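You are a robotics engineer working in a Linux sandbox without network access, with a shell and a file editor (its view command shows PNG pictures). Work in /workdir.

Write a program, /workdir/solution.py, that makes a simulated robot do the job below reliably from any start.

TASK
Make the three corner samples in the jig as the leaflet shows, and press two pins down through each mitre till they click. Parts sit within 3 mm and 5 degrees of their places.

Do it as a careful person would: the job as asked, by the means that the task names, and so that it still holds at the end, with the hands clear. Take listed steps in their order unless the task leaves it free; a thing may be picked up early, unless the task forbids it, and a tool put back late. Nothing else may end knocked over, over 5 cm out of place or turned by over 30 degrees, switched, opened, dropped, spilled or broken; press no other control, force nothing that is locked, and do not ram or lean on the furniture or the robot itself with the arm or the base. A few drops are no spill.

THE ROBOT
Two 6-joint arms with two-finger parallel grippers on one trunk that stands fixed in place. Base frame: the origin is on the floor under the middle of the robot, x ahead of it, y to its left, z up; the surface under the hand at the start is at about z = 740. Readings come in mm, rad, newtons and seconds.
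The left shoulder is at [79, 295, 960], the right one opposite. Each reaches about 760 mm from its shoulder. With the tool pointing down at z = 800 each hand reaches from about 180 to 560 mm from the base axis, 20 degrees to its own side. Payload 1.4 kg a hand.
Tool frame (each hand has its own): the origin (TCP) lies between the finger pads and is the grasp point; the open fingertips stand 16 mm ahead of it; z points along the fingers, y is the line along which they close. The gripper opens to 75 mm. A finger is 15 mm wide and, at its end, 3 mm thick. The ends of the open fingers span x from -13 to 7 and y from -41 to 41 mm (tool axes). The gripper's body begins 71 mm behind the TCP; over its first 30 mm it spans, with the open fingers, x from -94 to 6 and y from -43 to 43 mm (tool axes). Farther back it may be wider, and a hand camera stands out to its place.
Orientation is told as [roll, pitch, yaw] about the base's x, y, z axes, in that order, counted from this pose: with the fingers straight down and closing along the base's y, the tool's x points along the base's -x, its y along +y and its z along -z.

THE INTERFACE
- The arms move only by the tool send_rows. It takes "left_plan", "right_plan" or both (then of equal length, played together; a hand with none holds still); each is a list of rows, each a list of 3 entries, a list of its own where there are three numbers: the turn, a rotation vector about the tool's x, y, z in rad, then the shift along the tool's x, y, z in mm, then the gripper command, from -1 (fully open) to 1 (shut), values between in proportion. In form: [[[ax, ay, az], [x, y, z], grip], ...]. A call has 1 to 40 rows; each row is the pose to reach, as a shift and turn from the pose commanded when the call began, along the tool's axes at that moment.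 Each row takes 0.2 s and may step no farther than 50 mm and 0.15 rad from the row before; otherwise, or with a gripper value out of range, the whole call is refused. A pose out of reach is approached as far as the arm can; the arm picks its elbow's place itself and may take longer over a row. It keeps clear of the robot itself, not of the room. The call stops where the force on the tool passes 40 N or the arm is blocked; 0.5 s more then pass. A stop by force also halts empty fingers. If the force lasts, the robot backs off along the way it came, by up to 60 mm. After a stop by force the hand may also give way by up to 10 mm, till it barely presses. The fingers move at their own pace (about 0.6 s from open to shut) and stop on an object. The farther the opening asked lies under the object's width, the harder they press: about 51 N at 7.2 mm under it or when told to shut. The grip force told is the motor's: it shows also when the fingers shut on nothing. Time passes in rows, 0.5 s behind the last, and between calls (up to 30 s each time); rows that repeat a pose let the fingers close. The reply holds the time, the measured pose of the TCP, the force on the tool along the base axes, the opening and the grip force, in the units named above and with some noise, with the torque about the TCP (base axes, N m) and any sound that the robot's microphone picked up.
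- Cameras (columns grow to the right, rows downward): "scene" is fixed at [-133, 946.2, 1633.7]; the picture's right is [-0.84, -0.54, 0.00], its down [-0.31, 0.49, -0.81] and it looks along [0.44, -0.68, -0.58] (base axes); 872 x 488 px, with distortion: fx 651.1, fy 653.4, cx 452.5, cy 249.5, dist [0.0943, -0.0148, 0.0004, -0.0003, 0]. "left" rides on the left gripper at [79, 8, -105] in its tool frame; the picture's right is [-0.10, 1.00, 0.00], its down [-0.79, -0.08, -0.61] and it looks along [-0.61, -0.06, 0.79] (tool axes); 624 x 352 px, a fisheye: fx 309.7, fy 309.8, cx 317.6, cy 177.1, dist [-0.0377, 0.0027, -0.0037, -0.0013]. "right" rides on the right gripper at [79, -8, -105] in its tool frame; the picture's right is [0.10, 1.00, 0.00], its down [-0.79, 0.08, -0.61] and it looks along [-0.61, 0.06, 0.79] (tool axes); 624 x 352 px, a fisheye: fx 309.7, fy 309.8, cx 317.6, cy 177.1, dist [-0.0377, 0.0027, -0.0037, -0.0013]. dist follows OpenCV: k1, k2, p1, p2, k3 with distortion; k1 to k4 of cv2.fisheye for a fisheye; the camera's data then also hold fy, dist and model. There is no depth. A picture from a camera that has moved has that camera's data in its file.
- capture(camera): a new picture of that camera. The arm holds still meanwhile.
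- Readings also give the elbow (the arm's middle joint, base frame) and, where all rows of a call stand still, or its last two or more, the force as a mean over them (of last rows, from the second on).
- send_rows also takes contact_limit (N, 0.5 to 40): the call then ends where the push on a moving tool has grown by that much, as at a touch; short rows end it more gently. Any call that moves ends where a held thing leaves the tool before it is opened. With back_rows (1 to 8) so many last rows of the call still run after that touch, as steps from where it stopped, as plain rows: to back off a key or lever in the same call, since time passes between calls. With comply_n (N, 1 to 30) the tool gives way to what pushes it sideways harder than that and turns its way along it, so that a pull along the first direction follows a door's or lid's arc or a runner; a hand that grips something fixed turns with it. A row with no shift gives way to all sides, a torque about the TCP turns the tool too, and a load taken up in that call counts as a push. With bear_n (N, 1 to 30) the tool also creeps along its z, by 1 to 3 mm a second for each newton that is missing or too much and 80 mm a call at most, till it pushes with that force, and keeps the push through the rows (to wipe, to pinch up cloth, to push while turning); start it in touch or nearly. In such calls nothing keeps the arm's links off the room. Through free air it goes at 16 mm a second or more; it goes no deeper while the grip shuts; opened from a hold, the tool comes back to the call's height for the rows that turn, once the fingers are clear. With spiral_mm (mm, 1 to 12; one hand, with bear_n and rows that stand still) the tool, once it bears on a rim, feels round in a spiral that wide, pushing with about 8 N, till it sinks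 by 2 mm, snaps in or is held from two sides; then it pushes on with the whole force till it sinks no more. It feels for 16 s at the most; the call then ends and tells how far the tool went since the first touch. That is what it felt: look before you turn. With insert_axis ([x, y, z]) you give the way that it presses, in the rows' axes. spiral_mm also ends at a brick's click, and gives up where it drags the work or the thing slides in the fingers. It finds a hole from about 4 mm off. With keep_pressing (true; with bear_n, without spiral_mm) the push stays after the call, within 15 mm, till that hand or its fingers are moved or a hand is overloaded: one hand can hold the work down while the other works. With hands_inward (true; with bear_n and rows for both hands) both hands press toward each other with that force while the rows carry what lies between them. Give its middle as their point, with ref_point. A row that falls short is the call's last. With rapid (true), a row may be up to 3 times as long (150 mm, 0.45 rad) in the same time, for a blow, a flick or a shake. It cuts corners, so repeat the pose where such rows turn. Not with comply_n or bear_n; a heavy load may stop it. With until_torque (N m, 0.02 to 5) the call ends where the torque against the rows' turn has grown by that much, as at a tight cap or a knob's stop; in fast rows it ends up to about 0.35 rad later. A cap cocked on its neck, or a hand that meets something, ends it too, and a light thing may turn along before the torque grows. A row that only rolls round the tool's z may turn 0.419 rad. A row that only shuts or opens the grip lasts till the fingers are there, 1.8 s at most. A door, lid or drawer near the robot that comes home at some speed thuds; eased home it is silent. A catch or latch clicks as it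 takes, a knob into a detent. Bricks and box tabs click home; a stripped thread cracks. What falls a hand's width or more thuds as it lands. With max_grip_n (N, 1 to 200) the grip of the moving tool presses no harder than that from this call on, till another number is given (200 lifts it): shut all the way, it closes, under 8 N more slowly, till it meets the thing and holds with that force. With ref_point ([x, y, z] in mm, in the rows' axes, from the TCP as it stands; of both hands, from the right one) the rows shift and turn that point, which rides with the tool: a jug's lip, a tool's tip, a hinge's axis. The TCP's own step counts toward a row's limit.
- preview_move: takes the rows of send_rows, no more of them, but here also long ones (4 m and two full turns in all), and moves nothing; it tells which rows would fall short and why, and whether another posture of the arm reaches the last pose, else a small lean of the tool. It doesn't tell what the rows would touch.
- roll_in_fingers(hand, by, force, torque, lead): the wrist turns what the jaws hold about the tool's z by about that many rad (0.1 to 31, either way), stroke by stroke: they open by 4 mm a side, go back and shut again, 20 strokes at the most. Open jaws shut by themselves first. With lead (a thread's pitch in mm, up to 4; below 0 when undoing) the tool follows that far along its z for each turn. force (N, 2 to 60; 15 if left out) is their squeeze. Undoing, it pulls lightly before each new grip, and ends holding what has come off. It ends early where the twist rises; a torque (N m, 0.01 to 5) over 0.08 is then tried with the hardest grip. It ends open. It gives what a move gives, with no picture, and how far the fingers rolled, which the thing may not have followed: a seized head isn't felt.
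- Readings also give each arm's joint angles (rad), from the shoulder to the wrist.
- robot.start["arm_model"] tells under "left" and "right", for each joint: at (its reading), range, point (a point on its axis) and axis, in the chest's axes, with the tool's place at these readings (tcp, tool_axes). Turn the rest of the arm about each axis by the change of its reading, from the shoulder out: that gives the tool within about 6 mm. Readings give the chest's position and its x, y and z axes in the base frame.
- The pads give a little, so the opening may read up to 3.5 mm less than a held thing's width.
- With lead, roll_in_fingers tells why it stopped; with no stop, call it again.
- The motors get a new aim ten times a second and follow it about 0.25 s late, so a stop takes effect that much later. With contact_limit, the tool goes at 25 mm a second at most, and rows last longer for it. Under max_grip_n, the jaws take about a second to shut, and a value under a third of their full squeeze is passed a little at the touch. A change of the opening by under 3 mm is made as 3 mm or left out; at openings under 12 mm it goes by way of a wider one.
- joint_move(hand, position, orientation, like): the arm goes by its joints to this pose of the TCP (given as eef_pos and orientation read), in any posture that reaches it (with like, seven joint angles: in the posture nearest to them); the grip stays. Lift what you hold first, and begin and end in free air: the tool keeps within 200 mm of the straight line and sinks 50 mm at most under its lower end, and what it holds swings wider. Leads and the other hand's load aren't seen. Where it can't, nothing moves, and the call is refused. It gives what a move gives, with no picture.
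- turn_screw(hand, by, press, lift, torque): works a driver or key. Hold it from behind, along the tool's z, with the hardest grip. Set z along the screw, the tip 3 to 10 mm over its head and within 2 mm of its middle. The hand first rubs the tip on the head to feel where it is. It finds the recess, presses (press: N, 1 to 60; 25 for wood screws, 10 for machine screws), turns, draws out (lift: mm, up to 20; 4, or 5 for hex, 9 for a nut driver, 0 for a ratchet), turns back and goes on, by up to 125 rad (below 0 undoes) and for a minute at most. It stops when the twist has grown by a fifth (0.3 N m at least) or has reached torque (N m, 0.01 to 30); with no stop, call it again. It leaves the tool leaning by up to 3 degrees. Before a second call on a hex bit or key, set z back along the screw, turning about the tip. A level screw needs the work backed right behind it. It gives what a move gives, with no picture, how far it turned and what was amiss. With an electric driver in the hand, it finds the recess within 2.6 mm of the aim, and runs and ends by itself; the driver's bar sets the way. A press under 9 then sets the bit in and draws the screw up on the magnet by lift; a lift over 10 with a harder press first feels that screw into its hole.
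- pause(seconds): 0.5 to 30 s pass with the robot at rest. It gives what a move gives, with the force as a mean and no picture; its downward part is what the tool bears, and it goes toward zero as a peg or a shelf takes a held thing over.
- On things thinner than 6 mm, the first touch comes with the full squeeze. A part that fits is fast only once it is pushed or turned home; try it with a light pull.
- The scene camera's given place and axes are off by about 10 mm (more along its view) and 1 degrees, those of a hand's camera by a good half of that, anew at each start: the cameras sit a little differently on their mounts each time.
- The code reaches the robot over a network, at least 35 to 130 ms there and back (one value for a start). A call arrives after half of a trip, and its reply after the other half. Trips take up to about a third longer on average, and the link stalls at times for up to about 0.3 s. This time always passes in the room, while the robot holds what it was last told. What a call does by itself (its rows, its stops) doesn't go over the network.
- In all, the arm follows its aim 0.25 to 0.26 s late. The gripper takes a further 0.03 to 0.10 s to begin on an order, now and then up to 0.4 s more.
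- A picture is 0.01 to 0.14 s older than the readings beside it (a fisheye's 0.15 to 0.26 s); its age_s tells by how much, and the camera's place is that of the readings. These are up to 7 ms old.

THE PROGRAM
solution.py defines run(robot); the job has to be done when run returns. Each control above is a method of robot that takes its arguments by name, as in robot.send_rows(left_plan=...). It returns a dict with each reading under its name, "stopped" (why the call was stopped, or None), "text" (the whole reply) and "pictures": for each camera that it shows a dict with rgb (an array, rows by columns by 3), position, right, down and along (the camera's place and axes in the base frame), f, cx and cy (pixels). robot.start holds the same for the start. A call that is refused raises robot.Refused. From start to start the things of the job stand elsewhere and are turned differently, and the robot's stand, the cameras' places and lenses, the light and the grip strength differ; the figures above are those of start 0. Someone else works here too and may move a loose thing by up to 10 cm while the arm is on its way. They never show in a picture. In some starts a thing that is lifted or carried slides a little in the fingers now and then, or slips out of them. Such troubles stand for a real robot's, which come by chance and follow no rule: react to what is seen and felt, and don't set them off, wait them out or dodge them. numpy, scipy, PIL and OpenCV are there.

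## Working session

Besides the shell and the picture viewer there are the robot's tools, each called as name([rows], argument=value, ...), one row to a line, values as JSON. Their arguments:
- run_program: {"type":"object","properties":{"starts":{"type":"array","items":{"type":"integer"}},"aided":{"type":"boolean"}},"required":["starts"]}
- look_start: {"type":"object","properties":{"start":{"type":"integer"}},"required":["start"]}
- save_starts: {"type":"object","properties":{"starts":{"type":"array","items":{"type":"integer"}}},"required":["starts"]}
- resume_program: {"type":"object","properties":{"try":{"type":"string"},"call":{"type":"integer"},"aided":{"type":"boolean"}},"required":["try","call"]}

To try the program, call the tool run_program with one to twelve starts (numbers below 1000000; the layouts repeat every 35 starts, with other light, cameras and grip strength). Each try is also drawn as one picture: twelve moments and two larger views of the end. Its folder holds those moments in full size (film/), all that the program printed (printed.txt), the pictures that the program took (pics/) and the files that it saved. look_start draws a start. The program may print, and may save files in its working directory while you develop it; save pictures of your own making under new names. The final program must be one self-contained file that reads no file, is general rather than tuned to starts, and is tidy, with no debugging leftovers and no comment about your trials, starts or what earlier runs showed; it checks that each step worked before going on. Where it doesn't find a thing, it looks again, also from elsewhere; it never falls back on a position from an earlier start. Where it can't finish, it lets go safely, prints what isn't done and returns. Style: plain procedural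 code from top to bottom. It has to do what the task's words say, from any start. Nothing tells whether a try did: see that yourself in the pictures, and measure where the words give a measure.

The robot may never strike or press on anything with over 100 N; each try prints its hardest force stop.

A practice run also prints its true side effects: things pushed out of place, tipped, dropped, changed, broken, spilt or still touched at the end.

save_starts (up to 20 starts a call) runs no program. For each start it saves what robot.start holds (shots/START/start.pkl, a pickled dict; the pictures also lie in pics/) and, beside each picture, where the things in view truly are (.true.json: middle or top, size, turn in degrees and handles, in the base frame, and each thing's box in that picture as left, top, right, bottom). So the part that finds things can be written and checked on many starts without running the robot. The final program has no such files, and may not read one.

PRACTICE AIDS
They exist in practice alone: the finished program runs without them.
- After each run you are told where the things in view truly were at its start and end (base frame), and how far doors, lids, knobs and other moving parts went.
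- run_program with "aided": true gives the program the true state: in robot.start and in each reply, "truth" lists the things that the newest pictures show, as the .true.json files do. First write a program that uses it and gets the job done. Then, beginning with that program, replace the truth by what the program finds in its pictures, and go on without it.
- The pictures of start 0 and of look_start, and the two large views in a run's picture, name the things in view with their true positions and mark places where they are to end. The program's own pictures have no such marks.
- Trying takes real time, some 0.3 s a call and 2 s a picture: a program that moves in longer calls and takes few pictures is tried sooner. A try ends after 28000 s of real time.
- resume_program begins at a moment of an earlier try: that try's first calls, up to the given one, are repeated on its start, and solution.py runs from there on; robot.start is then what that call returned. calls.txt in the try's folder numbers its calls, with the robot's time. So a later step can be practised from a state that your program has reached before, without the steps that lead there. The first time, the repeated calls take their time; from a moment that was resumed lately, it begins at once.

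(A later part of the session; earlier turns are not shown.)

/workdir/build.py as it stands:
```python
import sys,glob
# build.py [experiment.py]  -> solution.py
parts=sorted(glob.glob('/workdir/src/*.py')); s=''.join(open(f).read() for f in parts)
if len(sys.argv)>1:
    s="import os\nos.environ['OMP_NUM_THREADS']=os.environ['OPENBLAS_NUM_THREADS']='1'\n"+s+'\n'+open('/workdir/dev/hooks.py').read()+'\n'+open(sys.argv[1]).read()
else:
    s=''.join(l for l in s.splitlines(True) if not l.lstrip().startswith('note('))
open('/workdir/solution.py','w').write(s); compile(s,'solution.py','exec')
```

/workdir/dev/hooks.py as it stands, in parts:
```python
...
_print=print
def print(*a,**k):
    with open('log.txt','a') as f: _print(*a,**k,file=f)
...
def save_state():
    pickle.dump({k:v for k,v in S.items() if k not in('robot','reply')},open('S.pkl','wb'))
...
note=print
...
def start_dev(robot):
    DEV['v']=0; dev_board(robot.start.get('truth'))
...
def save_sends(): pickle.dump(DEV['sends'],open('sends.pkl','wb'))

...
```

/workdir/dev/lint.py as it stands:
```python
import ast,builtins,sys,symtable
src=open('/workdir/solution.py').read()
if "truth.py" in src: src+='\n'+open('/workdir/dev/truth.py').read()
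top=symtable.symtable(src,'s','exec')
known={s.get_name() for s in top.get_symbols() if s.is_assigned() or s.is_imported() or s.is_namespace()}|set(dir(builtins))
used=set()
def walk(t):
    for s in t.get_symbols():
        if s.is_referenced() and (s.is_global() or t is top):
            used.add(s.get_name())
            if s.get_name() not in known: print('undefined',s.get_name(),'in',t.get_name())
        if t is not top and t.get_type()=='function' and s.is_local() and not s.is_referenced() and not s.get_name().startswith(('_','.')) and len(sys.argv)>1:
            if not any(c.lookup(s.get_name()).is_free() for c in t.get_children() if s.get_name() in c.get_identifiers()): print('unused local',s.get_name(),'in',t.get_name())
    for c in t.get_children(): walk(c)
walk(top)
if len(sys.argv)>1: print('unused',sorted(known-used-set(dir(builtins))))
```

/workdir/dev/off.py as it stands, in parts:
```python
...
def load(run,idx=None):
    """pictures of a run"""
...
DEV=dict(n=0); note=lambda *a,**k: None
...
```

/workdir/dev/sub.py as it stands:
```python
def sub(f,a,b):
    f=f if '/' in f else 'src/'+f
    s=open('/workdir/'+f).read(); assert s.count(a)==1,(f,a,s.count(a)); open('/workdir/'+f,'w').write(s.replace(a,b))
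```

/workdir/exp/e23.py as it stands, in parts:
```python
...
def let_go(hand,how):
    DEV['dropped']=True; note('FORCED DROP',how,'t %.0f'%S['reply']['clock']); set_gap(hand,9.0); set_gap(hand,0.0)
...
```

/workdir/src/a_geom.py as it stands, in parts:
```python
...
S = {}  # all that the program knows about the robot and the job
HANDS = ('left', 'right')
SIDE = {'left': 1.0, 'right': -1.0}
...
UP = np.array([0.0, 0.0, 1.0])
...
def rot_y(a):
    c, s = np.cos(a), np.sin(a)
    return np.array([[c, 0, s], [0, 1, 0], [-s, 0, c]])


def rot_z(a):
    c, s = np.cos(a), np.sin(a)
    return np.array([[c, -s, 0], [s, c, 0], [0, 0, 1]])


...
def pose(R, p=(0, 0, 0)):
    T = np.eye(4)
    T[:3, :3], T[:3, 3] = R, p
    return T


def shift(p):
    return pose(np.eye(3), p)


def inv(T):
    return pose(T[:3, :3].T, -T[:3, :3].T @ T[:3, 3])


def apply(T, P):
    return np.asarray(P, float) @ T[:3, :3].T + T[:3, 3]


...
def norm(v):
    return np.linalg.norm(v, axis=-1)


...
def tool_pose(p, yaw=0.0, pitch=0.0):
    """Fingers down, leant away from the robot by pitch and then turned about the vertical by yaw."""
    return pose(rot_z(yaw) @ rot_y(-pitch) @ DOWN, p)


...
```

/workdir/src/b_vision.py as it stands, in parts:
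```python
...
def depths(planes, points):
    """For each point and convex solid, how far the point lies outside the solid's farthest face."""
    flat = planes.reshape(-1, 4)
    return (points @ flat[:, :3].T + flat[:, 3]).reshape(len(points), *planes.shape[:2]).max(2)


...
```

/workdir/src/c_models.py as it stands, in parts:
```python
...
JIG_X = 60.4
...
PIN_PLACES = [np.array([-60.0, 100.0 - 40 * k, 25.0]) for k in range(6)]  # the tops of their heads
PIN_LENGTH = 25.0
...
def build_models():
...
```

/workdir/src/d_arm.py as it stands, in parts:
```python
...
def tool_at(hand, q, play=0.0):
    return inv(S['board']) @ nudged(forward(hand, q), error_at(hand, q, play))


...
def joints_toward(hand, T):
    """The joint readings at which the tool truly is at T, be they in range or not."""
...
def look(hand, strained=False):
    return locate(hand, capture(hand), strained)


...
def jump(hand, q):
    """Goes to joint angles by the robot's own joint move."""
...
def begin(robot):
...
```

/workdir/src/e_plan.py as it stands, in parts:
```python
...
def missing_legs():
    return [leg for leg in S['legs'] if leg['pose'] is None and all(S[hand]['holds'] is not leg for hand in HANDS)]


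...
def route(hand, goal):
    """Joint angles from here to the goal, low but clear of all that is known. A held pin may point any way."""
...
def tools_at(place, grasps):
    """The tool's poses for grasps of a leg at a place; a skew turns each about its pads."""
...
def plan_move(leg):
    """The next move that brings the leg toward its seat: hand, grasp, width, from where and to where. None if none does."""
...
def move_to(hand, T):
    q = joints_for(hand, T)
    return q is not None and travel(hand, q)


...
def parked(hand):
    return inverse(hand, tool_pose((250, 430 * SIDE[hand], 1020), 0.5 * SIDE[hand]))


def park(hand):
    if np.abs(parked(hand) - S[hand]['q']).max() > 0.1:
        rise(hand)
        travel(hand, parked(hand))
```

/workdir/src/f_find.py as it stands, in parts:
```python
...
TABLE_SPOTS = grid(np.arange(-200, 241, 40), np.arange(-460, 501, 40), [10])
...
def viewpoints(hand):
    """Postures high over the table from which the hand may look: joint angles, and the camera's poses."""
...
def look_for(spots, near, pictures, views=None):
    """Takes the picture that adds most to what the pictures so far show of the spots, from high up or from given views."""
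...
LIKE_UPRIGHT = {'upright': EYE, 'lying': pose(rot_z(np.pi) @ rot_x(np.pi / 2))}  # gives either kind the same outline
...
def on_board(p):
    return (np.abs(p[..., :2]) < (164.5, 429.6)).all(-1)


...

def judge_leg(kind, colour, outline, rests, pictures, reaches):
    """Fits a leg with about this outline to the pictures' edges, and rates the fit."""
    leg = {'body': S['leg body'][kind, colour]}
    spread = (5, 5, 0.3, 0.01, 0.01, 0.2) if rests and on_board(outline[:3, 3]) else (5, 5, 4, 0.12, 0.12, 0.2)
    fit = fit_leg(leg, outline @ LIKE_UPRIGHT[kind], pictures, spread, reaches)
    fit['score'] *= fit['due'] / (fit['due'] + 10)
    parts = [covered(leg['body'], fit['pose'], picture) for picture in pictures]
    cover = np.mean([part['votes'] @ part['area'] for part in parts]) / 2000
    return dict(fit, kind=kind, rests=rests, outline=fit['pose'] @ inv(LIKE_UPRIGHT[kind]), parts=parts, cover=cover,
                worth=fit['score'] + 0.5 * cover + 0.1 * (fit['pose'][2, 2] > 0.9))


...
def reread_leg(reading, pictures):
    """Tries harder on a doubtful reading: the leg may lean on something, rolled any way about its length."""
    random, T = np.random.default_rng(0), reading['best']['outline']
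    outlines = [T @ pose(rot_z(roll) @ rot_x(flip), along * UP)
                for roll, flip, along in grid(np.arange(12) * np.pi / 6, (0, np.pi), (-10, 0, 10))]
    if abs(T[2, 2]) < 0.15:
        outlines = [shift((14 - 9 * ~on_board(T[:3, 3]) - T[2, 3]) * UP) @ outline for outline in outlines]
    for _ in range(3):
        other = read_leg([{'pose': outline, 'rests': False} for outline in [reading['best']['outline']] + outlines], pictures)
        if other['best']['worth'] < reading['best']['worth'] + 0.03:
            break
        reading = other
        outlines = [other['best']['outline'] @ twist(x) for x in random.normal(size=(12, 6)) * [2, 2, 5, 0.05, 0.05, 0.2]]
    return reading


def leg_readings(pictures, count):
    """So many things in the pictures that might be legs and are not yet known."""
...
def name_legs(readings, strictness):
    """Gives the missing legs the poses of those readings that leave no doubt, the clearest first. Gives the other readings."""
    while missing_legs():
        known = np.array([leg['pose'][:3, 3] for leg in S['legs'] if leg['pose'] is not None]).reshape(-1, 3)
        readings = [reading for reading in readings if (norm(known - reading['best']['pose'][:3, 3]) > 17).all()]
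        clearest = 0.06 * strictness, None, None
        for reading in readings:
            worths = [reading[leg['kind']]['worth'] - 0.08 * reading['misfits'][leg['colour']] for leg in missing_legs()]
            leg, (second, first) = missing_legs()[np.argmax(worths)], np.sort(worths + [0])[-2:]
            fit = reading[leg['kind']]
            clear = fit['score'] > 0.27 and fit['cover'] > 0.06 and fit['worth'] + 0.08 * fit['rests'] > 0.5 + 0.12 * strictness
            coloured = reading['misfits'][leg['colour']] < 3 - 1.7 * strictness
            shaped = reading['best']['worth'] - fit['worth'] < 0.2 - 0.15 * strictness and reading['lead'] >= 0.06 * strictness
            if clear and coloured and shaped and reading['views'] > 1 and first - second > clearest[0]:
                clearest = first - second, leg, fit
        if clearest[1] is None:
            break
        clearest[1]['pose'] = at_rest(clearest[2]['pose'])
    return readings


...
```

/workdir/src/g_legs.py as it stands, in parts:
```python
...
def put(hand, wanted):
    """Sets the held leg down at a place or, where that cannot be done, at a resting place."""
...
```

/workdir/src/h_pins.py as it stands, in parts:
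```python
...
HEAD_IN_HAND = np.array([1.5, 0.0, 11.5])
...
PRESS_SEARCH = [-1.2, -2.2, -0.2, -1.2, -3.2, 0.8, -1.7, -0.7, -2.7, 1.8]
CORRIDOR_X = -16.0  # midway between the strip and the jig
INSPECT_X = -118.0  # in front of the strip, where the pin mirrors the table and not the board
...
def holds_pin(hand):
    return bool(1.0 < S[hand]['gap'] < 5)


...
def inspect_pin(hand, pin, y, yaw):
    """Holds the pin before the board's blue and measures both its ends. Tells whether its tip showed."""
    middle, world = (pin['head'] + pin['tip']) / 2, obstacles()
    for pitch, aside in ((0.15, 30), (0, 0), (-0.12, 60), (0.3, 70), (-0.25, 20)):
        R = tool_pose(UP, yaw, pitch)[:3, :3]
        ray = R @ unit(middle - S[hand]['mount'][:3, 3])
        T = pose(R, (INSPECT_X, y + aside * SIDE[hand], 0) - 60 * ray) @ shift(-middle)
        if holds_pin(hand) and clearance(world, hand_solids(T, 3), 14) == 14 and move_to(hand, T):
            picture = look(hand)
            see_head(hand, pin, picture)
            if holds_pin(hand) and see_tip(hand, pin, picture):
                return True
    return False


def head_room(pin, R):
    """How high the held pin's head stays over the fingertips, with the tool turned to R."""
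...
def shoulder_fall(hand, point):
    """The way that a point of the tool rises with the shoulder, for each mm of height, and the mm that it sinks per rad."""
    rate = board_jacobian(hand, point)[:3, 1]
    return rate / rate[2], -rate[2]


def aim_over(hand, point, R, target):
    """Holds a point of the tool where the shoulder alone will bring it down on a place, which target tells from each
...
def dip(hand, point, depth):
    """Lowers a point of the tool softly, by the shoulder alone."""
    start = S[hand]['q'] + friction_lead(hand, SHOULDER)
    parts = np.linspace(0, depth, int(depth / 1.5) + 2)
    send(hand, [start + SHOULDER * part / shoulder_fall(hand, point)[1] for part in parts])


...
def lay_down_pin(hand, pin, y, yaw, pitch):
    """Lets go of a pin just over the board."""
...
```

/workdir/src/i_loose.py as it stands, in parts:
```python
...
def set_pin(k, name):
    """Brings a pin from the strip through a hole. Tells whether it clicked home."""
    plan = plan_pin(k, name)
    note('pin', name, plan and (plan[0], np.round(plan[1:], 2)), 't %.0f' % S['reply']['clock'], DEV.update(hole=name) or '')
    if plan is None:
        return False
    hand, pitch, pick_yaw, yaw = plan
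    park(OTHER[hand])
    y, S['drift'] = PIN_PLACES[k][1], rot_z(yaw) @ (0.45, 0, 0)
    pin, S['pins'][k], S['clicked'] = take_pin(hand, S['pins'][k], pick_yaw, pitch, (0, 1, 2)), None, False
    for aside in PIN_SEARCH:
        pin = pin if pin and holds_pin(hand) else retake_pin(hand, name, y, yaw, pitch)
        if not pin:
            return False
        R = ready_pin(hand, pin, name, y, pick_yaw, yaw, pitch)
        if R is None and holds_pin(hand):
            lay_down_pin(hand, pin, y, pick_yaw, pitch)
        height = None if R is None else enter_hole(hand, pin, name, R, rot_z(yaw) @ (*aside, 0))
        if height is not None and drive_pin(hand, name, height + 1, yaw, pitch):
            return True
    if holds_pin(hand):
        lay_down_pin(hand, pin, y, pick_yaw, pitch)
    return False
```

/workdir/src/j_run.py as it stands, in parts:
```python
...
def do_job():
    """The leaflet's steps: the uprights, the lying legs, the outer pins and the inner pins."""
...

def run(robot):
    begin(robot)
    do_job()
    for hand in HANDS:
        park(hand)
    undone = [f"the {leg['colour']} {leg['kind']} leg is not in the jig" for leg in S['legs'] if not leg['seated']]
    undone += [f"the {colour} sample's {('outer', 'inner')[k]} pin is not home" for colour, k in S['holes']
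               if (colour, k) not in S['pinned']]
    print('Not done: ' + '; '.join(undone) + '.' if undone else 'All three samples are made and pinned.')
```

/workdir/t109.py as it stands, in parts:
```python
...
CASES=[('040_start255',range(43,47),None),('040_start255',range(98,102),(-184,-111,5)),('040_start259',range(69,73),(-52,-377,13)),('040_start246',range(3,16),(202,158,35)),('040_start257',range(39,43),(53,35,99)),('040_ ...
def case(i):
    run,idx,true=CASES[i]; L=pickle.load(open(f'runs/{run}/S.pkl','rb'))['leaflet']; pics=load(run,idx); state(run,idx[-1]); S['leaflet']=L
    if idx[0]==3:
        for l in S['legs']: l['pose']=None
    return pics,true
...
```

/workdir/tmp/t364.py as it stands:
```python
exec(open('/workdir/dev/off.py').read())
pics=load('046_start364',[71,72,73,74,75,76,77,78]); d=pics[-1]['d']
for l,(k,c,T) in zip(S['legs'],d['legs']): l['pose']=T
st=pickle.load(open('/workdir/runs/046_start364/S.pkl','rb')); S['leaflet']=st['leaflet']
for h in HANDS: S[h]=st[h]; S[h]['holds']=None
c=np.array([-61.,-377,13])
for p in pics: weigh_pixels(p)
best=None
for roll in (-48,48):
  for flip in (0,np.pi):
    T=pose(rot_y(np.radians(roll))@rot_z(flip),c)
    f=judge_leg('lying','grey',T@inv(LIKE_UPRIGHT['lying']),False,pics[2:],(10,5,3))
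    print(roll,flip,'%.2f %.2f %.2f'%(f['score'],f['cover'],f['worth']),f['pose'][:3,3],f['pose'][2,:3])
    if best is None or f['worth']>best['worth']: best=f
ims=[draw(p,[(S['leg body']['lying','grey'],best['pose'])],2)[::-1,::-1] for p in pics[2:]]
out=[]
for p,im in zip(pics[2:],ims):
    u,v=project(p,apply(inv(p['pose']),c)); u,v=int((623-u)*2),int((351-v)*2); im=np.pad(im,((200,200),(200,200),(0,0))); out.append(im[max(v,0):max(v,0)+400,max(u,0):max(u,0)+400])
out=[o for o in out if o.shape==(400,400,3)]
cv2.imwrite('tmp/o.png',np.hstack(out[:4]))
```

```bash
cd /workdir && cat > t129.py <<'E'
exec(open('t109.py').read().split("if __name__=='__main__':\n  ims")[0])
CASES+=[('046_start364',range(73,77),(-55,-377,12.5)),('046_start364',range(73,81),(-55,-377,12.5))]
for i in map(int,sys.argv[1:]):
    pics,true=case(i); n=len(missing_legs()); t=time.time(); rs=leg_readings(pics,n+3)
    r=min(rs,key=lambda r: norm(r['best']['pose'][:3,3]-true)) if true else rs[0]; b=r['best']
    print(i,true,b['kind'],b['pose'][:3,3].round(),b['pose'][2,:3],'r%d s%.2f c%.2f w%.2f lead %.2f'%(b['rests'],b['score'],b['cover'],b['worth'],r['lead']),'%.0fs'%(time.time()-t),flush=True)
E
(python t129.py 0 1 2 3 > tmp/a.txt &  python t129.py 4 5 6 7 8 > tmp/b.txt; wait); cat tmp/a.txt tmp/b.txt
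cat > tmp/ed.py <<'E'
import sys; sys.path.insert(0,'/workdir/dev')
from sub import sub
sub('f_find.py','''    """Fits a leg with about this outline to the pictures' edges, and rates the fit."""''','''    """Fits a leg with about this outline to the pictures' edges, and rates the fit. Sinking into the board speaks against it."""''')
sub('f_find.py',"""    return dict(fit, kind=kind, rests=rests, outline=fit['pose'] @ inv(LIKE_UPRIGHT[kind]), parts=parts, cover=cover,
                worth=fit['score'] + 0.5 * cover + 0.1 * (fit['pose'][2, 2] > 0.9))
""","""    sunk = -depths(S['board body']['planes'], apply(fit['pose'], leg['body']['frame'][::3])).min()
    return dict(fit, kind=kind, rests=rests, outline=fit['pose'] @ inv(LIKE_UPRIGHT[kind]), parts=parts, cover=cover,
                worth=fit['score'] + 0.5 * cover + 0.1 * (fit['pose'][2, 2] > 0.9) - 0.04 * max(sunk - 2, 0))
""")
sub('f_find.py',"""    if abs(T[2, 2]) < 0.15:
        outlines = [shift((14 - 9 * ~on_board(T[:3, 3]) - T[2, 3]) * UP) @ outline for outline in outlines]
""","""    if abs(T[2, 2]) < 0.15:
        steps = (14 - 9 * ~on_board(T[:3, 3]) - T[2, 3]) * UP + np.outer(random.permutation([-5, 0, 5] * 24), np.cross(T[:3, 2], UP))
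        outlines = [shift(step) @ outline for outline in outlines[1::3] for step in steps[:0]] or outlines
""")
E
grep -n "def depths" -A6 src/*.py
```

```text
0 None lying [-113.   64.   12.] [-0.81  0.01  0.59] r0 s0.46 c1.02 w0.97 lead 0.14 30s
1 (-184, -111, 5) lying [-184. -110.    4.] [-0.98  0.12 -0.18] r1 s0.48 c0.23 w0.59 lead 0.27 8s
2 (-52, -377, 13) lying [ -57. -365.    8.] [ 1.   -0.02 -0.06] r0 s0.30 c0.84 w0.71 lead 0.00 23s
3 (202, 158, 35) upright [202. 156.  29.] [-0.63  0.21  0.75] r0 s0.22 c0.24 w0.34 lead 0.01 37s
4 (53, 35, 99) upright [59. 39. 51.] [0.18 0.08 0.98] r0 s0.28 c0.16 w0.46 lead 0.04 17s
5 (-68, -198, 9) lying [ -49. -198.    8.] [-1.    0.01 -0.02] r1 s0.56 c0.82 w0.98 lead 0.24 6s
6 (196, 93, 0) upright [196.  93.  -1.] [ 1.   -0.01  0.  ] r1 s0.41 c0.42 w0.62 lead 0.13 16s
7 (-55, -377, 12.5) lying [ -61. -377.    8.] [ 0.4  -0.    0.92] r0 s0.21 c0.87 w0.74 lead 0.08 27s
8 (-55, -377, 12.5) upright [ -57. -377.   10.] [ 0.91  0.41 -0.06] r0 s0.21 c0.96 w0.69 lead 0.02 39s
src/b_vision.py:55:def depths(planes, points):
src/b_vision.py-56-    """For each point and convex solid, how far the point lies outside the solid's farthest face."""
src/b_vision.py-57-    flat = planes.reshape(-1, 4)
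src/b_vision.py-58-    return (points @ flat[:, :3].T + flat[:, 3]).reshape(len(points), *planes.shape[:2]).max(2)
src/b_vision.py-59-
src/b_vision.py-60-
src/b_vision.py-61-def cast(items, rays):
```

```bash
cd /workdir && cat > tmp/ed.py <<'E'
import sys; sys.path.insert(0,'/workdir/dev')
from sub import sub
sub('f_find.py','''def judge_leg(kind, colour, outline, rests, pictures, reaches):
    """Fits a leg with about this outline to the pictures' edges, and rates the fit."""''','''def sunk(outline):
    """How deep a leg with this outline would lie in the board or its fittings."""
    return max(-depths(S['board body']['planes'], apply(outline, S['leg body']['upright', 'grey']['frame'][::3])).min(), 0)


def laid_down(outline):
    """A level outline set on the board or the table, and moved aside as far as the fittings ask."""
    lowest = apply(outline, S['leg body']['upright', 'grey']['frame'])[:, 2].min() + 9 * ~on_board(outline[:3, 3])
    aside = np.cross(outline[:3, 2], UP)
    return min([shift(way * aside - lowest * UP) @ outline for way in (0, -3, 3, -6, 6, -9, 9)], key=lambda T: max(sunk(T), 1.5))


def judge_leg(kind, colour, outline, rests, pictures, reaches):
    """Fits a leg with about this outline to the pictures' edges, and rates the fit."""''')
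sub('f_find.py',"""    return dict(fit, kind=kind, rests=rests, outline=fit['pose'] @ inv(LIKE_UPRIGHT[kind]), parts=parts, cover=cover,
                worth=fit['score'] + 0.5 * cover + 0.1 * (fit['pose'][2, 2] > 0.9))
""","""    outline = fit['pose'] @ inv(LIKE_UPRIGHT[kind])
    return dict(fit, kind=kind, rests=rests, outline=outline, parts=parts, cover=cover,
                worth=fit['score'] + 0.5 * cover + 0.1 * (fit['pose'][2, 2] > 0.9) - 0.04 * max(sunk(outline) - 2.5, 0))
""")
sub('f_find.py',"""        outlines = [shift((14 - 9 * ~on_board(T[:3, 3]) - T[2, 3]) * UP) @ outline for outline in outlines]
""","""        outlines = [laid_down(outline) for outline in outlines]
""")
E
python tmp/ed.py; (python t129.py 0 1 2 3 > tmp/a.txt &  python t129.py 4 5 6 7 8 > tmp/b.txt; wait); cat tmp/a.txt tmp/b.txt
```

```text
0 None lying [-113.   64.   12.] [-0.81  0.    0.59] r0 s0.46 c1.02 w0.97 lead 0.23 32s
1 (-184, -111, 5) lying [-184. -110.    4.] [-0.98  0.12 -0.18] r1 s0.48 c0.23 w0.59 lead 0.30 8s
2 (-52, -377, 13) lying [ -57. -365.    8.] [ 1.   -0.02 -0.06] r0 s0.30 c0.84 w0.71 lead 0.00 25s
3 (202, 158, 35) lying [202. 156.  35.] [0.66 0.72 0.22] r0 s0.22 c0.23 w0.33 lead 0.02 38s
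4 (53, 35, 99) upright [59. 39. 51.] [0.18 0.08 0.98] r0 s0.28 c0.16 w0.46 lead 0.04 18s
5 (-68, -198, 9) lying [ -49. -198.    8.] [-1.    0.01 -0.02] r1 s0.56 c0.82 w0.98 lead 0.24 7s
6 (196, 93, 0) upright [196.  93.  -1.] [ 1.   -0.01  0.  ] r1 s0.41 c0.42 w0.62 lead 0.14 17s
7 (-55, -377, 12.5) upright [ -57. -377.   11.] [ 0.91  0.42 -0.04] r0 s0.21 c0.91 w0.67 lead 0.01 17s
8 (-55, -377, 12.5) upright [ -57. -377.   10.] [ 0.91  0.41 -0.05] r0 s0.22 c0.96 w0.70 lead 0.04 39s
```

```bash
cd /workdir && cat > tmp/ed.py <<'E'
import sys; sys.path.insert(0,'/workdir/dev')
from sub import sub
sub('f_find.py',"""            clear = fit['score'] > 0.27 and fit['cover'] > 0.06 and fit['worth'] + 0.08 * fit['rests'] > 0.5 + 0.12 * strictness
""","""            sharp = fit['score'] + 0.12 * (1 - strictness) * min(fit['cover'], 0.8) > 0.28
            clear = sharp and fit['cover'] > 0.06 and fit['worth'] + 0.08 * fit['rests'] > 0.5 + 0.12 * strictness
""")
E
python tmp/ed.py; cat > tmp/t364c.py <<'E'
exec(open('/workdir/tmp/t364.py').read().split('best=None')[0])
S['seeking']=False; leg=[l for l in S['legs'] if l['pose'] is None][0]; S['board']=st['board']
for roll,c in ((-48,(-55.4,-377,12.4)),(-65,(-57,-377,11))):
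    leg['pose']=pose(rot_y(np.radians(roll))@rot_z(np.pi),c); t=time.time(); m=plan_move(leg)
    print(m and (m['hand'],m['moves'],m['cost'],m['width'],tools_at(m['from'],m['grasp'])[:3,1:].T.round(2).tolist(),m['from'].get('room')),time.time()-t)
E
python tmp/t364c.py
```

```text
('right', 2, np.float32(13.907888), np.float64(17.8), [[0.67, -0.0, 0.74], [0.7, 0.34, -0.63], [-70.39, -401.23, 25.89]], None) 1.3108019828796387
('right', 3, np.float32(25.18998), np.float64(29.8), [[0.96, 0.05, -0.26], [-0.26, 0.02, -0.97], [-54.52, -380.88, 20.76]], np.float64(-0.27693698387551535)) 10.359934568405151
```

```bash
cd /workdir && cat > tmp/ed.py <<'E'
import sys; sys.path.insert(0,'/workdir/dev')
from sub import sub
sub('i_loose.py',"""    y, S['drift'] = PIN_PLACES[k][1], rot_z(yaw) @ (0.45, 0, 0)
""","""    y, S['drift'], deadline = PIN_PLACES[k][1], rot_z(yaw) @ (0.45, 0, 0), S['reply']['clock'] + PIN_PATIENCE
""")
sub('i_loose.py',"""            return True
    if holds_pin(hand):
""","""            return True
        if S['reply']['clock'] > deadline:
            break
    if holds_pin(hand):
""")
sub('h_pins.py',"""CORRIDOR_X =""","""PIN_PATIENCE = 1500  # seconds
CORRIDOR_X =""")
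sub('j_run.py',"""def run(robot):
    begin(robot)
    do_job()
    for hand in HANDS:
        park(hand)
""","""def let_go(hand):
    \"\"\"Sets down on the board what the hand still holds.\"\"\"
    if S[hand]['holds']:
        put(hand, {})
    elif holds_pin(hand):
        lay_down_pin(hand, {'head': HEAD_IN_HAND, 'tip': HEAD_IN_HAND + PIN_LENGTH * UP}, 60 * SIDE[hand], 0, 0.2)


def run(robot):
    begin(robot)
    try:
        do_job()
    except (robot.Refused, ArithmeticError, LookupError, TypeError, ValueError) as error:
        note(__import__('traceback').format_exc())
        print(f'The job was broken off: {error!r}')
    for hand in HANDS:
        let_go(hand)
        park(hand)
""")
E
python tmp/ed.py; cat > exp/e25.py <<'E'
_run=run
def run(robot):
    start_dev(robot); t=time.time()
    try: _run(robot)
    except TimeoutError: _print('TIME CAP')
    except Exception:
        import traceback; _print('CRASH',traceback.format_exc()[-500:])
    finally:
        save_state(); save_sends(); _print('seated',[int(l['seated']) for l in S['legs']],'pinned',len(S['pinned']),'t %.0f'%S['reply']['clock'],'pics',DEV['n'],'cpu %.0f real %.0f'%(time.process_time(),time.time()-t))
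        if 'broken off' in open('log.txt').read(): _print('BROKEN OFF')
DEV['cap']=2300
E
python build.py exp/e25.py && python dev/lint.py | head; cat > tmp/chk.py <<'E'
exec(open('/workdir/dev/off.py').read())
st=pickle.load(open('/workdir/runs/046_start383/S.pkl','rb')); S.update(st); build_models()
for l in S['legs']: l['body']=S['leg body'][l['kind'],l['colour']]
for n0,n1 in ((222,223),(221,222)):
    a,b=[pickle.load(open('/workdir/runs/046_start383/c%03d.pkl'%n,'rb')) for n in (n0,n1)]
    for gap in (9,2.5):
        S['left'].update(q=a['q'],gap=gap,holds=None)
        if n0==221: S['left']['q']=joints_toward('left',shift(12*UP)@tool_at('left',a['q']))
        t=time.time(); P=route('left',b['q']); print(gap,'%.2f'%(time.time()-t),[apply(tool_at('left',q),np.array([13,0,34.]))[[0,2]].round().tolist() for q in P])
E
python tmp/chk.py
```

```text
9 0.04 [[-152.0, 36.0], [-133.0, 47.0], [-114.0, 57.0], [-96.0, 69.0], [-78.0, 80.0], [-60.0, 92.0], [-43.0, 105.0], [-27.0, 117.0], [-11.0, 130.0], [5.0, 143.0], [19.0, 156.0], [33.0, 169.0], [42.0, 156.0], [51.0, 142.0], [59.0, 128.0]]
2.5 0.04 [[-152.0, 36.0], [-133.0, 47.0], [-114.0, 57.0], [-96.0, 69.0], [-78.0, 80.0], [-60.0, 92.0], [-43.0, 105.0], [-27.0, 117.0], [-11.0, 130.0], [5.0, 143.0], [19.0, 156.0], [33.0, 169.0], [42.0, 156.0], [51.0, 142.0], [59.0, 128.0]]
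9 0.04 [[62.0, 123.0], [45.0, 119.0], [27.0, 115.0], [9.0, 111.0], [-10.0, 106.0], [-29.0, 102.0], [-49.0, 98.0], [-69.0, 94.0], [-90.0, 89.0], [-110.0, 85.0], [-131.0, 81.0], [-152.0, 76.0], [-152.0, 56.0], [-152.0, 36.0]]
2.5 0.07 [[56.0, 143.0], [49.0, 163.0], [38.0, 153.0], [26.0, 143.0], [13.0, 133.0], [-1.0, 123.0], [-16.0, 113.0], [-31.0, 103.0], [-47.0, 93.0], [-63.0, 83.0], [-80.0, 73.0], [-98.0, 64.0], [-115.0, 54.0], [-134.0, 45.0], [-152.0, 36.0], [-152.0, 36.0]]
```

```bash
cd /workdir && python - <<'E'
import pickle,numpy as np
np.set_printoptions(precision=1,suppress=True,linewidth=200)
for n in range(220,230):
    d=pickle.load(open('/workdir/runs/046_start383/c%03d.pkl'%n,'rb')); T=d['pic']['tool']
    print(n,d['gap'],T[:3,:3]@[11.93,0.2,34.7]+T[:3,3],[(t['centre'],t['tilt']) for t in d['truth'] if t['name']=='corner pin' and t['centre'][2]>855])
for s in pickle.load(open('/workdir/runs/046_start383/sends.pkl','rb')):
    if 220<=s[7]<=223: print(s[1],s[2],s[7],(s[5]-s[6])*1e3,(s[6]-s[4])*1e3,s[9])
E
```

```text
220 2.5 [ 63.6  32.2 111.5] [([543.0, 1.0, 873.0], 0)]
221 2.5 [ 63.7  32.2 111.5] [([543.0, 1.0, 873.0], 0)]
222 2.5 [-150.9   32.3   36.1] []
223 2.5 [ 60.2  33.9 128. ] [([539.0, 2.0, 889.0], 2)]
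224 2.5 [ 60.9  33.4 113.1] [([540.0, 1.0, 876.0], 4)]
225 2.5 [ 65.5  31.1 115.3] [([546.0, -1.0, 884.0], 5)]
226 2.5 [ 68.   29.3 137. ] [([544.0, 0.0, 893.0], 6)]
227 2.5 [ 56.7  36.1 110.2] [([535.0, 5.0, 873.0], 14)]
228 2.5 [ 61.9  32.9 117.4] [([537.0, 4.0, 882.0], 31)]
229 2.5 [ 59.6  34.4 103.7] [([534.0, 6.0, 868.0], 33)]
ease 1 221 [ 0.  -2.  -0.2  4.5  0.   0.3] [ 0.   0.  -1.8 -4.5  0.  -0.3] [ 3.8 -1.6  2.7]
follow 5 221 [0.  6.7 7.1 0.5 0.  0. ] [   0.    35.3 -106.7   73.8    0.     0. ] [-1.5  0.5 -0.1]
follow 15 221 [  7.2  16.8   9.6 -12.5   8.2   7. ] [ 264.9 -408.3 1050.5 -309.3   48.8  289. ] [-0.2  1.1  0.8]
follow 17 222 [-10.1   9.9  18.2 -21.4 -16.2 -11.5] [ -258.6   384.4 -1030.9   323.2   -43.2  -328. ] [-0.2  0.   1. ]
settle 1 223 [  0.   -5.   31.9 -13.9  -1.3   0.1] [  0.   54.9 -60.5  13.9   1.3  -0.1] [-1.2  1.1 -0.7]
settle 1 223 [  0.  -51.8  90.5 -46.4   0.    6.6] [  0.   19.1 -66.5  46.4  -0.    5.2] [ 1.1 -1.7  0.6]
settle 1 223 [  0.   35.7 -46.7  30.3   0.    0.4] [  0.   -9.5  60.7 -30.3   0.   -0.4] [2. 0. 3.]
settle 1 223 [  0.  -52.1  72.2 -39.1   0.   -9.4] [  0.   22.6 -74.2  39.1   0.   -1.8] [ 1.5 -0.6  0.1]
settle 1 223 [  0.   35.6 -62.9  32.7  -0.2   0. ] [  0.  -13.   60.9 -32.7   0.2   0. ] [ 0.1 -0.4  0.4]
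```

```bash
cd /workdir && cat > t130.py <<'E'
import pickle,glob,sys,numpy as np
np.set_printoptions(precision=1,suppress=True,linewidth=200)
R=[]
for f in sorted(glob.glob('runs/%s_*/sends.pkl'%sys.argv[1])):
    for s in pickle.load(open(f,'rb')):
        if s[1]=='settle': R.append((int(f[-13:-10]),s[7],s[6][2],*((s[5]-s[6])*1e3),*((s[6]-s[4])*1e3)))
R=np.array(R); print(len(R))
for a,b in zip((0,.4,.5,.6,.7,.8,.9,1,1.2,1.5),(.4,.5,.6,.7,.8,.9,1,1.2,1.5,3)):
    m=(R[:,2]>=a)&(R[:,2]<b)
    if m.any(): print(a,m.sum(),'res',np.percentile(np.abs(R[m,5]),(50,90,99)),'>25: %.2f'%(np.abs(R[m,5])>25).mean())
big=R[np.abs(R[:,5])>30]
import collections
print(collections.Counter((int(r[0]),int(r[1])//10*10,round(r[2],1)) for r in big).most_common(20))
E
python t130.py 046; sed -n '/^JOINT_LOW/,/^def gravity/p' src/a_geom.py | head -90
```

```text
3749
0 70 res [32.3 56.7 90.6] >25: 0.59
0.4 244 res [12.7 35.9 61.4] >25: 0.26
0.5 504 res [10.9 25.5 40.6] >25: 0.11
0.6 476 res [ 9.4 22.3 37.6] >25: 0.07
0.7 738 res [ 5.6 15.5 26. ] >25: 0.01
0.8 612 res [ 3.8 14.3 24.1] >25: 0.01
0.9 422 res [ 2.5 10.1 15.9] >25: 0.00
1 299 res [ 2.1  6.5 14.7] >25: 0.00
1.2 96 res [2.  3.4 8.8] >25: 0.00
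1.5 288 res [2.  2.5 3.8] >25: 0.00
[((364, 190, np.float64(0.4)), 11), ((383, 220, np.float64(0.3)), 9), ((364, 210, np.float64(0.4)), 8), ((364, 200, np.float64(0.3)), 7), ((383, 220, np.float64(0.4)), 7), ((362, 220, np.float64(0.5)), 6), ((357, 220, np.float64(0.6)), 5), ((357, 180, np.float64(0.6)), 4), ((366, 170, np.float64(0.4)), 4), ((383, 140, np.float64(0.6)), 4), ((364, 180, np.float64(0.4)), 3), ((385, 100, np.float64(0.6)), 3), ((396, 250, np.float64(0.4)), 3), ((396, 260, np.float64(0.4)), 3), ((353, 260, np.float64(0.6)), 2), ((362, 330, np.float64(0.4)), 2), ((362, 340, np.float64(0.4)), 2), ((362, 340, np.float64(0.5)), 2), ((362, 360, np.float64(0.6)), 2), ((364, 190, np.float64(0.3)), 2)]
JOINT_LOW = np.array([-2.583, -1.536, 0.40, -1.536, 0.035, -2.059])
JOINT_HIGH = np.array([3.019, 2.059, 3.054, 1.536, 3.107, 2.059])
TCP_FROM_WRIST = np.array([44, 0, 166.3])


def tool_pose(p, yaw=0.0, pitch=0.0):
    """Fingers down, leant away from the robot by pitch and then turned about the vertical by yaw."""
    return pose(rot_z(yaw) @ rot_y(-pitch) @ DOWN, p)


def chain(hand, q):
    """The tool's pose in the base frame, and a point on each joint's axis with that axis."""
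    s = -SIDE[hand]
    A = rot_z(s * q[0])
    foot = np.array([60, -s * 300, 960.0])
    shoulder = foot + A @ [20, 0, 0]
    elbow = shoulder + A @ rot_y(q[1]) @ [0, 0, 264]
    cuff = elbow + A @ rot_y(q[1] + q[2] - np.pi / 2) @ [245, 0, 60]
    D = A @ rot_y(q[1] + q[2] + q[3] - np.pi)
    wrist = cuff + D @ [0, 0, -74]
    F = D @ rot_x(-s * (q[4] - np.pi / 2))
    R = F @ rot_z(-s * q[5]) @ DOWN
    axes = np.array([s * A[:, 2], A[:, 1], A[:, 1], A[:, 1], -s * D[:, 0], -s * F[:, 2]])
    return pose(R, wrist + R @ TCP_FROM_WRIST), np.array([foot, shoulder, elbow, cuff, wrist, wrist]), axes


def forward(hand, q):
    return chain(hand, q)[0]


def inverse(hand, T):
    """Joint angles for tool poses in the base frame. Where the arm is too short, the elbow's is out of range."""
    s, M, fore = -SIDE[hand], T[..., :3, :3] @ DOWN, np.hypot(245, 60)
    x, y, z = np.moveaxis(T[..., :3, 3] - T[..., :3, :3] @ TCP_FROM_WRIST - [60, -s * 300, 960], -1, 0)
    heading = np.arctan2(y, x)
    aside = np.cos(heading)[..., None] * M[..., 1, :] - np.sin(heading)[..., None] * M[..., 0, :]
    lean = np.arctan2(np.cos(heading) * M[..., 0, 2] + np.sin(heading) * M[..., 1, 2], M[..., 2, 2])
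    x, z = np.hypot(x, y) + 74 * np.sin(lean) - 20, z + 74 * np.cos(lean)
    r = np.clip(np.hypot(x, z), 20, 263.999 + fore)
    q1 = np.arctan2(x, z) - np.arccos((r * r + 264 ** 2 - fore ** 2) / (2 * r * 264))
    q2 = np.arccos((r * r - 264 ** 2 - fore ** 2) / (2 * 264 * fore)) + np.arctan2(60, 245)
    return np.stack([s * heading, q1, q2, lean + np.pi - q1 - q2, np.pi / 2 + s * np.arcsin(aside[..., 2] * 0.999999),
                     -s * np.arctan2(aside[..., 0], aside[..., 1])], -1)


def joint_margins(q):
    return np.minimum(q - JOINT_LOW, JOINT_HIGH - q)


def jacobian(hand, q, point=(0, 0, 0)):
    """How a point of the tool moves, and the tool turns, with each joint (base axes)."""
    T, points, axes = chain(hand, q)
    return np.vstack([np.cross(axes, apply(T, point) - points).T, axes.T])


def gravity_torques(hand, q):
```

```bash
cd /workdir && cat > t131.py <<'E'
import re,glob,sys,pickle,numpy as np
R=[]
for run in sys.argv[1:]:
  for f in sorted(glob.glob('runs/%s_*/log.txt'%run)):
    for n,t in enumerate(open(f).read().split('\npin ')[1:]):
        L=t.split('\n')+['']*5
        for i,l in enumerate(L):
            if 'PIN LOST' in l or 'after' in l: break
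            if ' aimed' in l and 'feel' not in L[i+1]:
                w=l.split(); d=pickle.load(open(f[:-7]+'c%03d.pkl'%int(w[2]),'rb')); T=d['pic']['tool']
                dips=[float(re.search(r'\[(.*?)\]',x).group(1).split()[2]) for x in L[i+2:i+5] if ' dip' in x and 'aimed X' not in l]
                R.append((d['q'][2],np.arccos(-T[2,2]),10 if w[1]=='X' else int(w[1]),bool(dips) and dips[-1]<-2.5))
R=np.array(R)
for k,edges in ((0,(0,.45,.55,.65,.75,.85,1,3)),(1,(0,.25,.35,.45,.55,.65,.75,2))):
    for a,b in zip(edges,edges[1:]):
        m=(R[:,k]>=a)&(R[:,k]<b)
        if m.any(): print('q2' if k==0 else 'pitch',a,m.sum(),'attempts %.1f'%R[m,2].mean(),'in %.2f'%R[m,3].mean(),'other %.2f'%R[m,1-k].mean())
E
python t131.py 045 046; grep -n "joint_move" -B1 -A1 runs/046_start383/calls.txt | sed -n 200,215p | cut -c1-120
```

```text
q2 0 4 attempts 5.5 in 0.50 other 0.45
q2 0.45 16 attempts 4.7 in 0.31 other 0.42
q2 0.55 19 attempts 3.9 in 0.37 other 0.38
q2 0.65 33 attempts 3.9 in 0.67 other 0.38
q2 0.75 18 attempts 2.7 in 0.67 other 0.44
q2 0.85 17 attempts 1.9 in 0.59 other 0.44
q2 1 14 attempts 1.9 in 0.29 other 0.42
pitch 0 20 attempts 3.0 in 0.55 other 0.79
pitch 0.25 14 attempts 4.4 in 0.43 other 0.62
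pitch 0.35 37 attempts 3.4 in 0.49 other 0.71
pitch 0.45 29 attempts 3.1 in 0.52 other 0.74
pitch 0.55 7 attempts 5.3 in 0.86 other 0.56
pitch 0.65 14 attempts 2.2 in 0.43 other 0.92
454-454 604.1 s capture
--
459-459 608.1 s send_rows
460:460 608.9 s joint_move
461-461 608.9 s capture
--
466-466 612.8 s send_rows
467:467 613.5 s joint_move
468-468 613.6 s capture
--
471-471 615.9 s send_rows
472:472 616.7 s joint_move
473-473 616.8 s capture
--
478-478 620.6 s send_rows
479:479 621.4 s joint_move
```

```bash
cd /workdir && cat > exp/e26.py <<'E'
_send2=send
def send(hand,aims,**k):
    who=sys._getframe(1).f_code.co_name
    if who=='settle' and DEV.get('mode',0)>0: jump(hand,aims[0])
    if who=='dip' and DEV.get('mode',0)>1:
        for q in aims: jump(hand,q)
        aims=aims[-1:]
    ok=_send2(hand,aims,**k)
    if who=='settle': DEV.setdefault('res',[]).append(abs(S[hand]['aim'][2]-S[hand]['q'][2]))
    return ok
def run(robot):
    start_dev(robot); begin(robot); rng=np.random.default_rng(1); pictures=[]
    for hand in HANDS: jump(hand,parked(hand))
    hand='left'
    for _ in range(3): look_for(TABLE_SPOTS[TABLE_SPOTS[:,1]>-70],350,pictures,{hand:viewpoints(hand)})
    S['seeking']=False; S[hand]['opening']=3.0; tip=np.array([13,0,34.]); base=np.array([JIG_X,40,125.]); yaw=-0.5
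    want=DEV['want'][int(abs(robot.start['left_eef_pos'][0])*10)%2]
    pitch=min(np.arange(0,1,0.01),key=lambda p: abs(joints_toward(hand,tool_pose(base,yaw,p)@shift(-tip))[2]-want)); R=tool_pose(UP,yaw,pitch)[:3,:3]
    out={0:[],1:[],2:[]}
    for k in range(24):
        DEV['mode']=k%3; goal=base+rng.uniform(-1,1,3); DEV['res']=[]
        move_to(hand,pose(R,goal+(-20,0,25))@shift(-tip)); move_to(hand,pose(R,goal+16*UP)@shift(-tip)); n=DEV['n']; t=S['reply']['clock']
        h=aim_over(hand,tip,R,lambda p: goal); a=apply(DEV['T'],tip); n=DEV['n']-n; t=S['reply']['clock']-t; q=S[hand]['q']
        sl=shoulder_fall(hand,tip)[0]; t1=S['reply']['clock']; dip(hand,tip,6); t1=S['reply']['clock']-t1; b=apply(look(hand,True)['tool'],tip); d=b-a
        out[k%3].append([n,t,1e3*max(DEV['res']+[0]),*(d-sl*d[2])[:2],d[2],t1]); print(k%3,np.array(out[k%3][-1]),(S[hand]['q']-q)*1e3)
    _print('q2 %.2f pitch %.2f'%(S[hand]['q'][2],pitch))
    for m in out: _print(m,np.mean(out[m],0),np.std(out[m],0)[3:6])
DEV['want']=(0.5,0.68)
E
python build.py exp/e26.py
```

```text
(no output)
```

run_program(starts=[383,385,353,366], aided=true)

```text
start 383: the program ran to its end; ended at 1087 s after 1487 calls; force stops 0; side effects: none; picture: runs/047_start383/film.png
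truly, at the start (base frame, mm): upright sample leg middle [489.0, 226.0, 799.0], turned 162.0 degrees; lying sample leg middle [328.0, -400.0, 764.0], turned 158.0 degrees; upright sample leg middle [350.0, 289.0, 799.0], turned -107.0 degrees; lying sample leg middle [353.0, -154.0, 764.0], turned 142.0 degrees; upright sample leg middle [441.0, 175.0, 799.0], turned -20.0 degrees; lying sample leg middle [637.0, -324.0, 764.0], turned -125.0 degrees; corner sample job board middle [480.0, -32.0, 757.0], turned -90.0 degrees; pinning jig middle [540.0, -32.0, 798.0], turned -90.0 degrees
truly, at the end (base frame, mm): upright sample leg middle [489.0, 226.0, 799.0], turned 162.0 degrees; lying sample leg middle [328.0, -400.0, 764.0], turned 158.0 degrees; upright sample leg middle [350.0, 289.0, 799.0], turned -107.0 degrees; lying sample leg middle [353.0, -154.0, 764.0], turned 142.0 degrees; upright sample leg middle [441.0, 175.0, 799.0], turned -20.0 degrees; lying sample leg middle [637.0, -324.0, 764.0], turned -125.0 degrees; corner pin middle [420.0, 68.0, 761.0], turned -90.0 degrees; corner pin middle [420.0, 28.0, 761.0], turned -90.0 degrees; corner pin middle [420.0, -12.0, 761.0], turned -90.0 degrees; corner pin middle [420.0, -52.0, 761.0], turned -90.0 degrees; corner pin middle [420.0, -92.0, 761.0], turned -90.0 degrees; corner pin middle [420.0, -132.0, 761.0], turned -90.0 degrees; pinning jig middle [540.0, -32.0, 798.0], turned -90.0 degrees; corner sample job board middle [480.0, -32.0, 757.0], turned -90.0 degrees; leaflet middle [809.0, -82.0, 873.0], turned -97.0 degrees
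q2 0.36 pitch 0.45
0 [  8.62  36.13  78.61   0.55  -0.33 -10.58   1.89] [0.9  0.71 4.5 ]
1 [ 6.12 41.81 57.84  0.97 -0.64 -8.44  1.89] [0.76 0.49 4.71]
2 [  5.75  37.91  53.09   0.17  -0.15 -13.61   5.36] [2.37 1.52 5.39]

start 385: the program ran to its end; ended at 869 s after 1046 calls; force stops 0; side effects: none; picture: runs/047_start385/film.png
truly, at the start (base frame, mm): upright sample leg middle [331.0, 398.0, 799.0], turned -60.0 degrees; lying sample leg middle [460.0, -174.0, 764.0], turned 11.0 degrees; upright sample leg middle [381.0, 197.0, 799.0], turned -26.0 degrees; lying sample leg middle [555.0, -337.0, 764.0], turned 21.0 degrees; upright sample leg middle [633.0, 330.0, 799.0], turned -51.0 degrees; lying sample leg middle [343.0, -95.0, 764.0], turned -7.0 degrees; corner sample job board middle [480.0, 68.0, 757.0], turned -90.0 degrees; pinning jig middle [540.0, 68.0, 798.0], turned -90.0 degrees
truly, at the end (base frame, mm): upright sample leg middle [331.0, 398.0, 799.0], turned -60.0 degrees; lying sample leg middle [460.0, -174.0, 764.0], turned 11.0 degrees; upright sample leg middle [381.0, 197.0, 799.0], turned -26.0 degrees; lying sample leg middle [555.0, -337.0, 764.0], turned 21.0 degrees; upright sample leg middle [633.0, 330.0, 799.0], turned -51.0 degrees; lying sample leg middle [343.0, -95.0, 764.0], turned -7.0 degrees; corner pin middle [420.0, 168.0, 761.0], turned -90.0 degrees; corner pin middle [420.0, 128.0, 761.0], turned -90.0 degrees; corner pin middle [420.0, 88.0, 761.0], turned -90.0 degrees; corner pin middle [420.0, 48.0, 761.0], turned -90.0 degrees; corner pin middle [420.0, 8.0, 761.0], turned -90.0 degrees; corner pin middle [420.0, -32.0, 761.0], turned -90.0 degrees; pinning jig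 middle [540.0, 68.0, 798.0], turned -90.0 degrees; corner sample job board middle [480.0, 68.0, 757.0], turned -90.0 degrees; leaflet middle [805.0, 74.0, 873.0], turned -85.0 degrees
q2 0.44 pitch 0.33
0 [ 4.62 18.04 65.42 -0.54  0.28 -9.64  2.09] [0.53 0.21 2.77]
1 [ 4.12 25.6  29.33 -0.15  0.1  -9.48  2.09] [0.67 0.27 2.8 ]
2 [  5.12  36.36  43.37  -0.27   0.18 -12.5    6.01] [0.38 0.16 1.87]

start 353: the program ran to its end; ended at 1345 s after 1767 calls; force stops 0; side effects: none; picture: runs/047_start353/film.png
truly, at the start (base frame, mm): upright sample leg middle [438.0, 243.0, 799.0], turned 161.0 degrees; lying sample leg middle [399.0, -464.0, 764.0], turned 98.0 degrees; upright sample leg middle [680.0, 213.0, 799.0], turned -102.0 degrees; lying sample leg middle [376.0, -330.0, 764.0], turned -33.0 degrees; upright sample leg middle [562.0, 206.0, 799.0], turned 130.0 degrees; lying sample leg middle [527.0, -373.0, 764.0], turned 148.0 degrees; corner sample job board middle [530.0, -132.0, 757.0], turned -90.0 degrees; pinning jig middle [590.0, -132.0, 798.0], turned -90.0 degrees; keepsake button middle [383.0, 388.0, 750.0], turned -90.0 degrees
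truly, at the end (base frame, mm): upright sample leg middle [438.0, 243.0, 799.0], turned 161.0 degrees; lying sample leg middle [399.0, -464.0, 764.0], turned 98.0 degrees; upright sample leg middle [680.0, 213.0, 799.0], turned -102.0 degrees; lying sample leg middle [376.0, -330.0, 764.0], turned -33.0 degrees; upright sample leg middle [562.0, 206.0, 799.0], turned 130.0 degrees; lying sample leg middle [527.0, -373.0, 764.0], turned 148.0 degrees; corner pin middle [470.0, -112.0, 761.0], turned -90.0 degrees; corner pin middle [470.0, -152.0, 761.0], turned -90.0 degrees; corner pin middle [470.0, -192.0, 761.0], turned -90.0 degrees; corner pin middle [470.0, -232.0, 761.0], turned -90.0 degrees; pinning jig middle [590.0, -132.0, 798.0], turned -90.0 degrees; corner sample job board middle [530.0, -132.0, 757.0], turned -90.0 degrees; leaflet middle [852.0, -198.0, 873.0], turned -80.0 degrees
q2 0.47 pitch 0.85
0 [  6.5   28.54  44.15  -0.63   0.61 -10.89   2.11] [2.41 1.99 9.31]
1 [  6.88  56.51  44.53  -0.79   0.31 -16.27   1.88] [ 1.94  1.49 14.96]
2 [  7.5   60.27  51.19  -1.25   1.43 -14.03   5.52] [ 3.89  3.53 12.09]

start 366: the program ran to its end; ended at 1448 s after 1875 calls; force stops 0; side effects: none; picture: runs/047_start366/film.png
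truly, at the start (base frame, mm): upright sample leg middle [369.0, 300.0, 799.0], turned -95.0 degrees; lying sample leg middle [688.0, -293.0, 764.0], turned -78.0 degrees; upright sample leg middle [544.0, 346.0, 799.0], turned 12.0 degrees; lying sample leg middle [524.0, -210.0, 764.0], turned -5.0 degrees; upright sample leg middle [633.0, 457.0, 799.0], turned -119.0 degrees; lying sample leg middle [396.0, 166.0, 764.0], turned 71.0 degrees; corner sample job board middle [530.0, 68.0, 757.0], turned -90.0 degrees; pinning jig middle [590.0, 68.0, 798.0], turned -90.0 degrees
truly, at the end (base frame, mm): upright sample leg middle [369.0, 300.0, 799.0], turned -95.0 degrees; lying sample leg middle [688.0, -293.0, 764.0], turned -78.0 degrees; upright sample leg middle [544.0, 346.0, 799.0], turned 12.0 degrees; lying sample leg middle [524.0, -210.0, 764.0], turned -5.0 degrees; upright sample leg middle [633.0, 457.0, 799.0], turned -119.0 degrees; lying sample leg middle [396.0, 166.0, 764.0], turned 71.0 degrees; corner pin middle [470.0, 168.0, 761.0], turned -90.0 degrees; corner pin middle [470.0, 128.0, 761.0], turned -90.0 degrees; corner pin middle [470.0, 88.0, 761.0], turned -90.0 degrees; corner pin middle [470.0, 48.0, 761.0], turned -90.0 degrees; corner pin middle [470.0, 8.0, 761.0], turned -90.0 degrees; corner pin middle [470.0, -32.0, 761.0], turned -90.0 degrees; pinning jig middle [590.0, 68.0, 798.0], turned -90.0 degrees; corner sample job board middle [530.0, 68.0, 757.0], turned -90.0 degrees; leaflet middle [835.0, 175.0, 873.0], turned -89.0 degrees
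q2 0.48 pitch 0.42
0 [  7.75  34.66  49.75  -0.75   0.32 -11.92   1.94] [0.81 0.37 4.25]
1 [  7.25  58.81  41.55  -1.84   0.62 -17.49   1.9 ] [2.39 0.83 7.09]
2 [  8.5   67.16  57.34   0.07  -0.01 -14.03   5.81] [2.   0.83 9.31]
```

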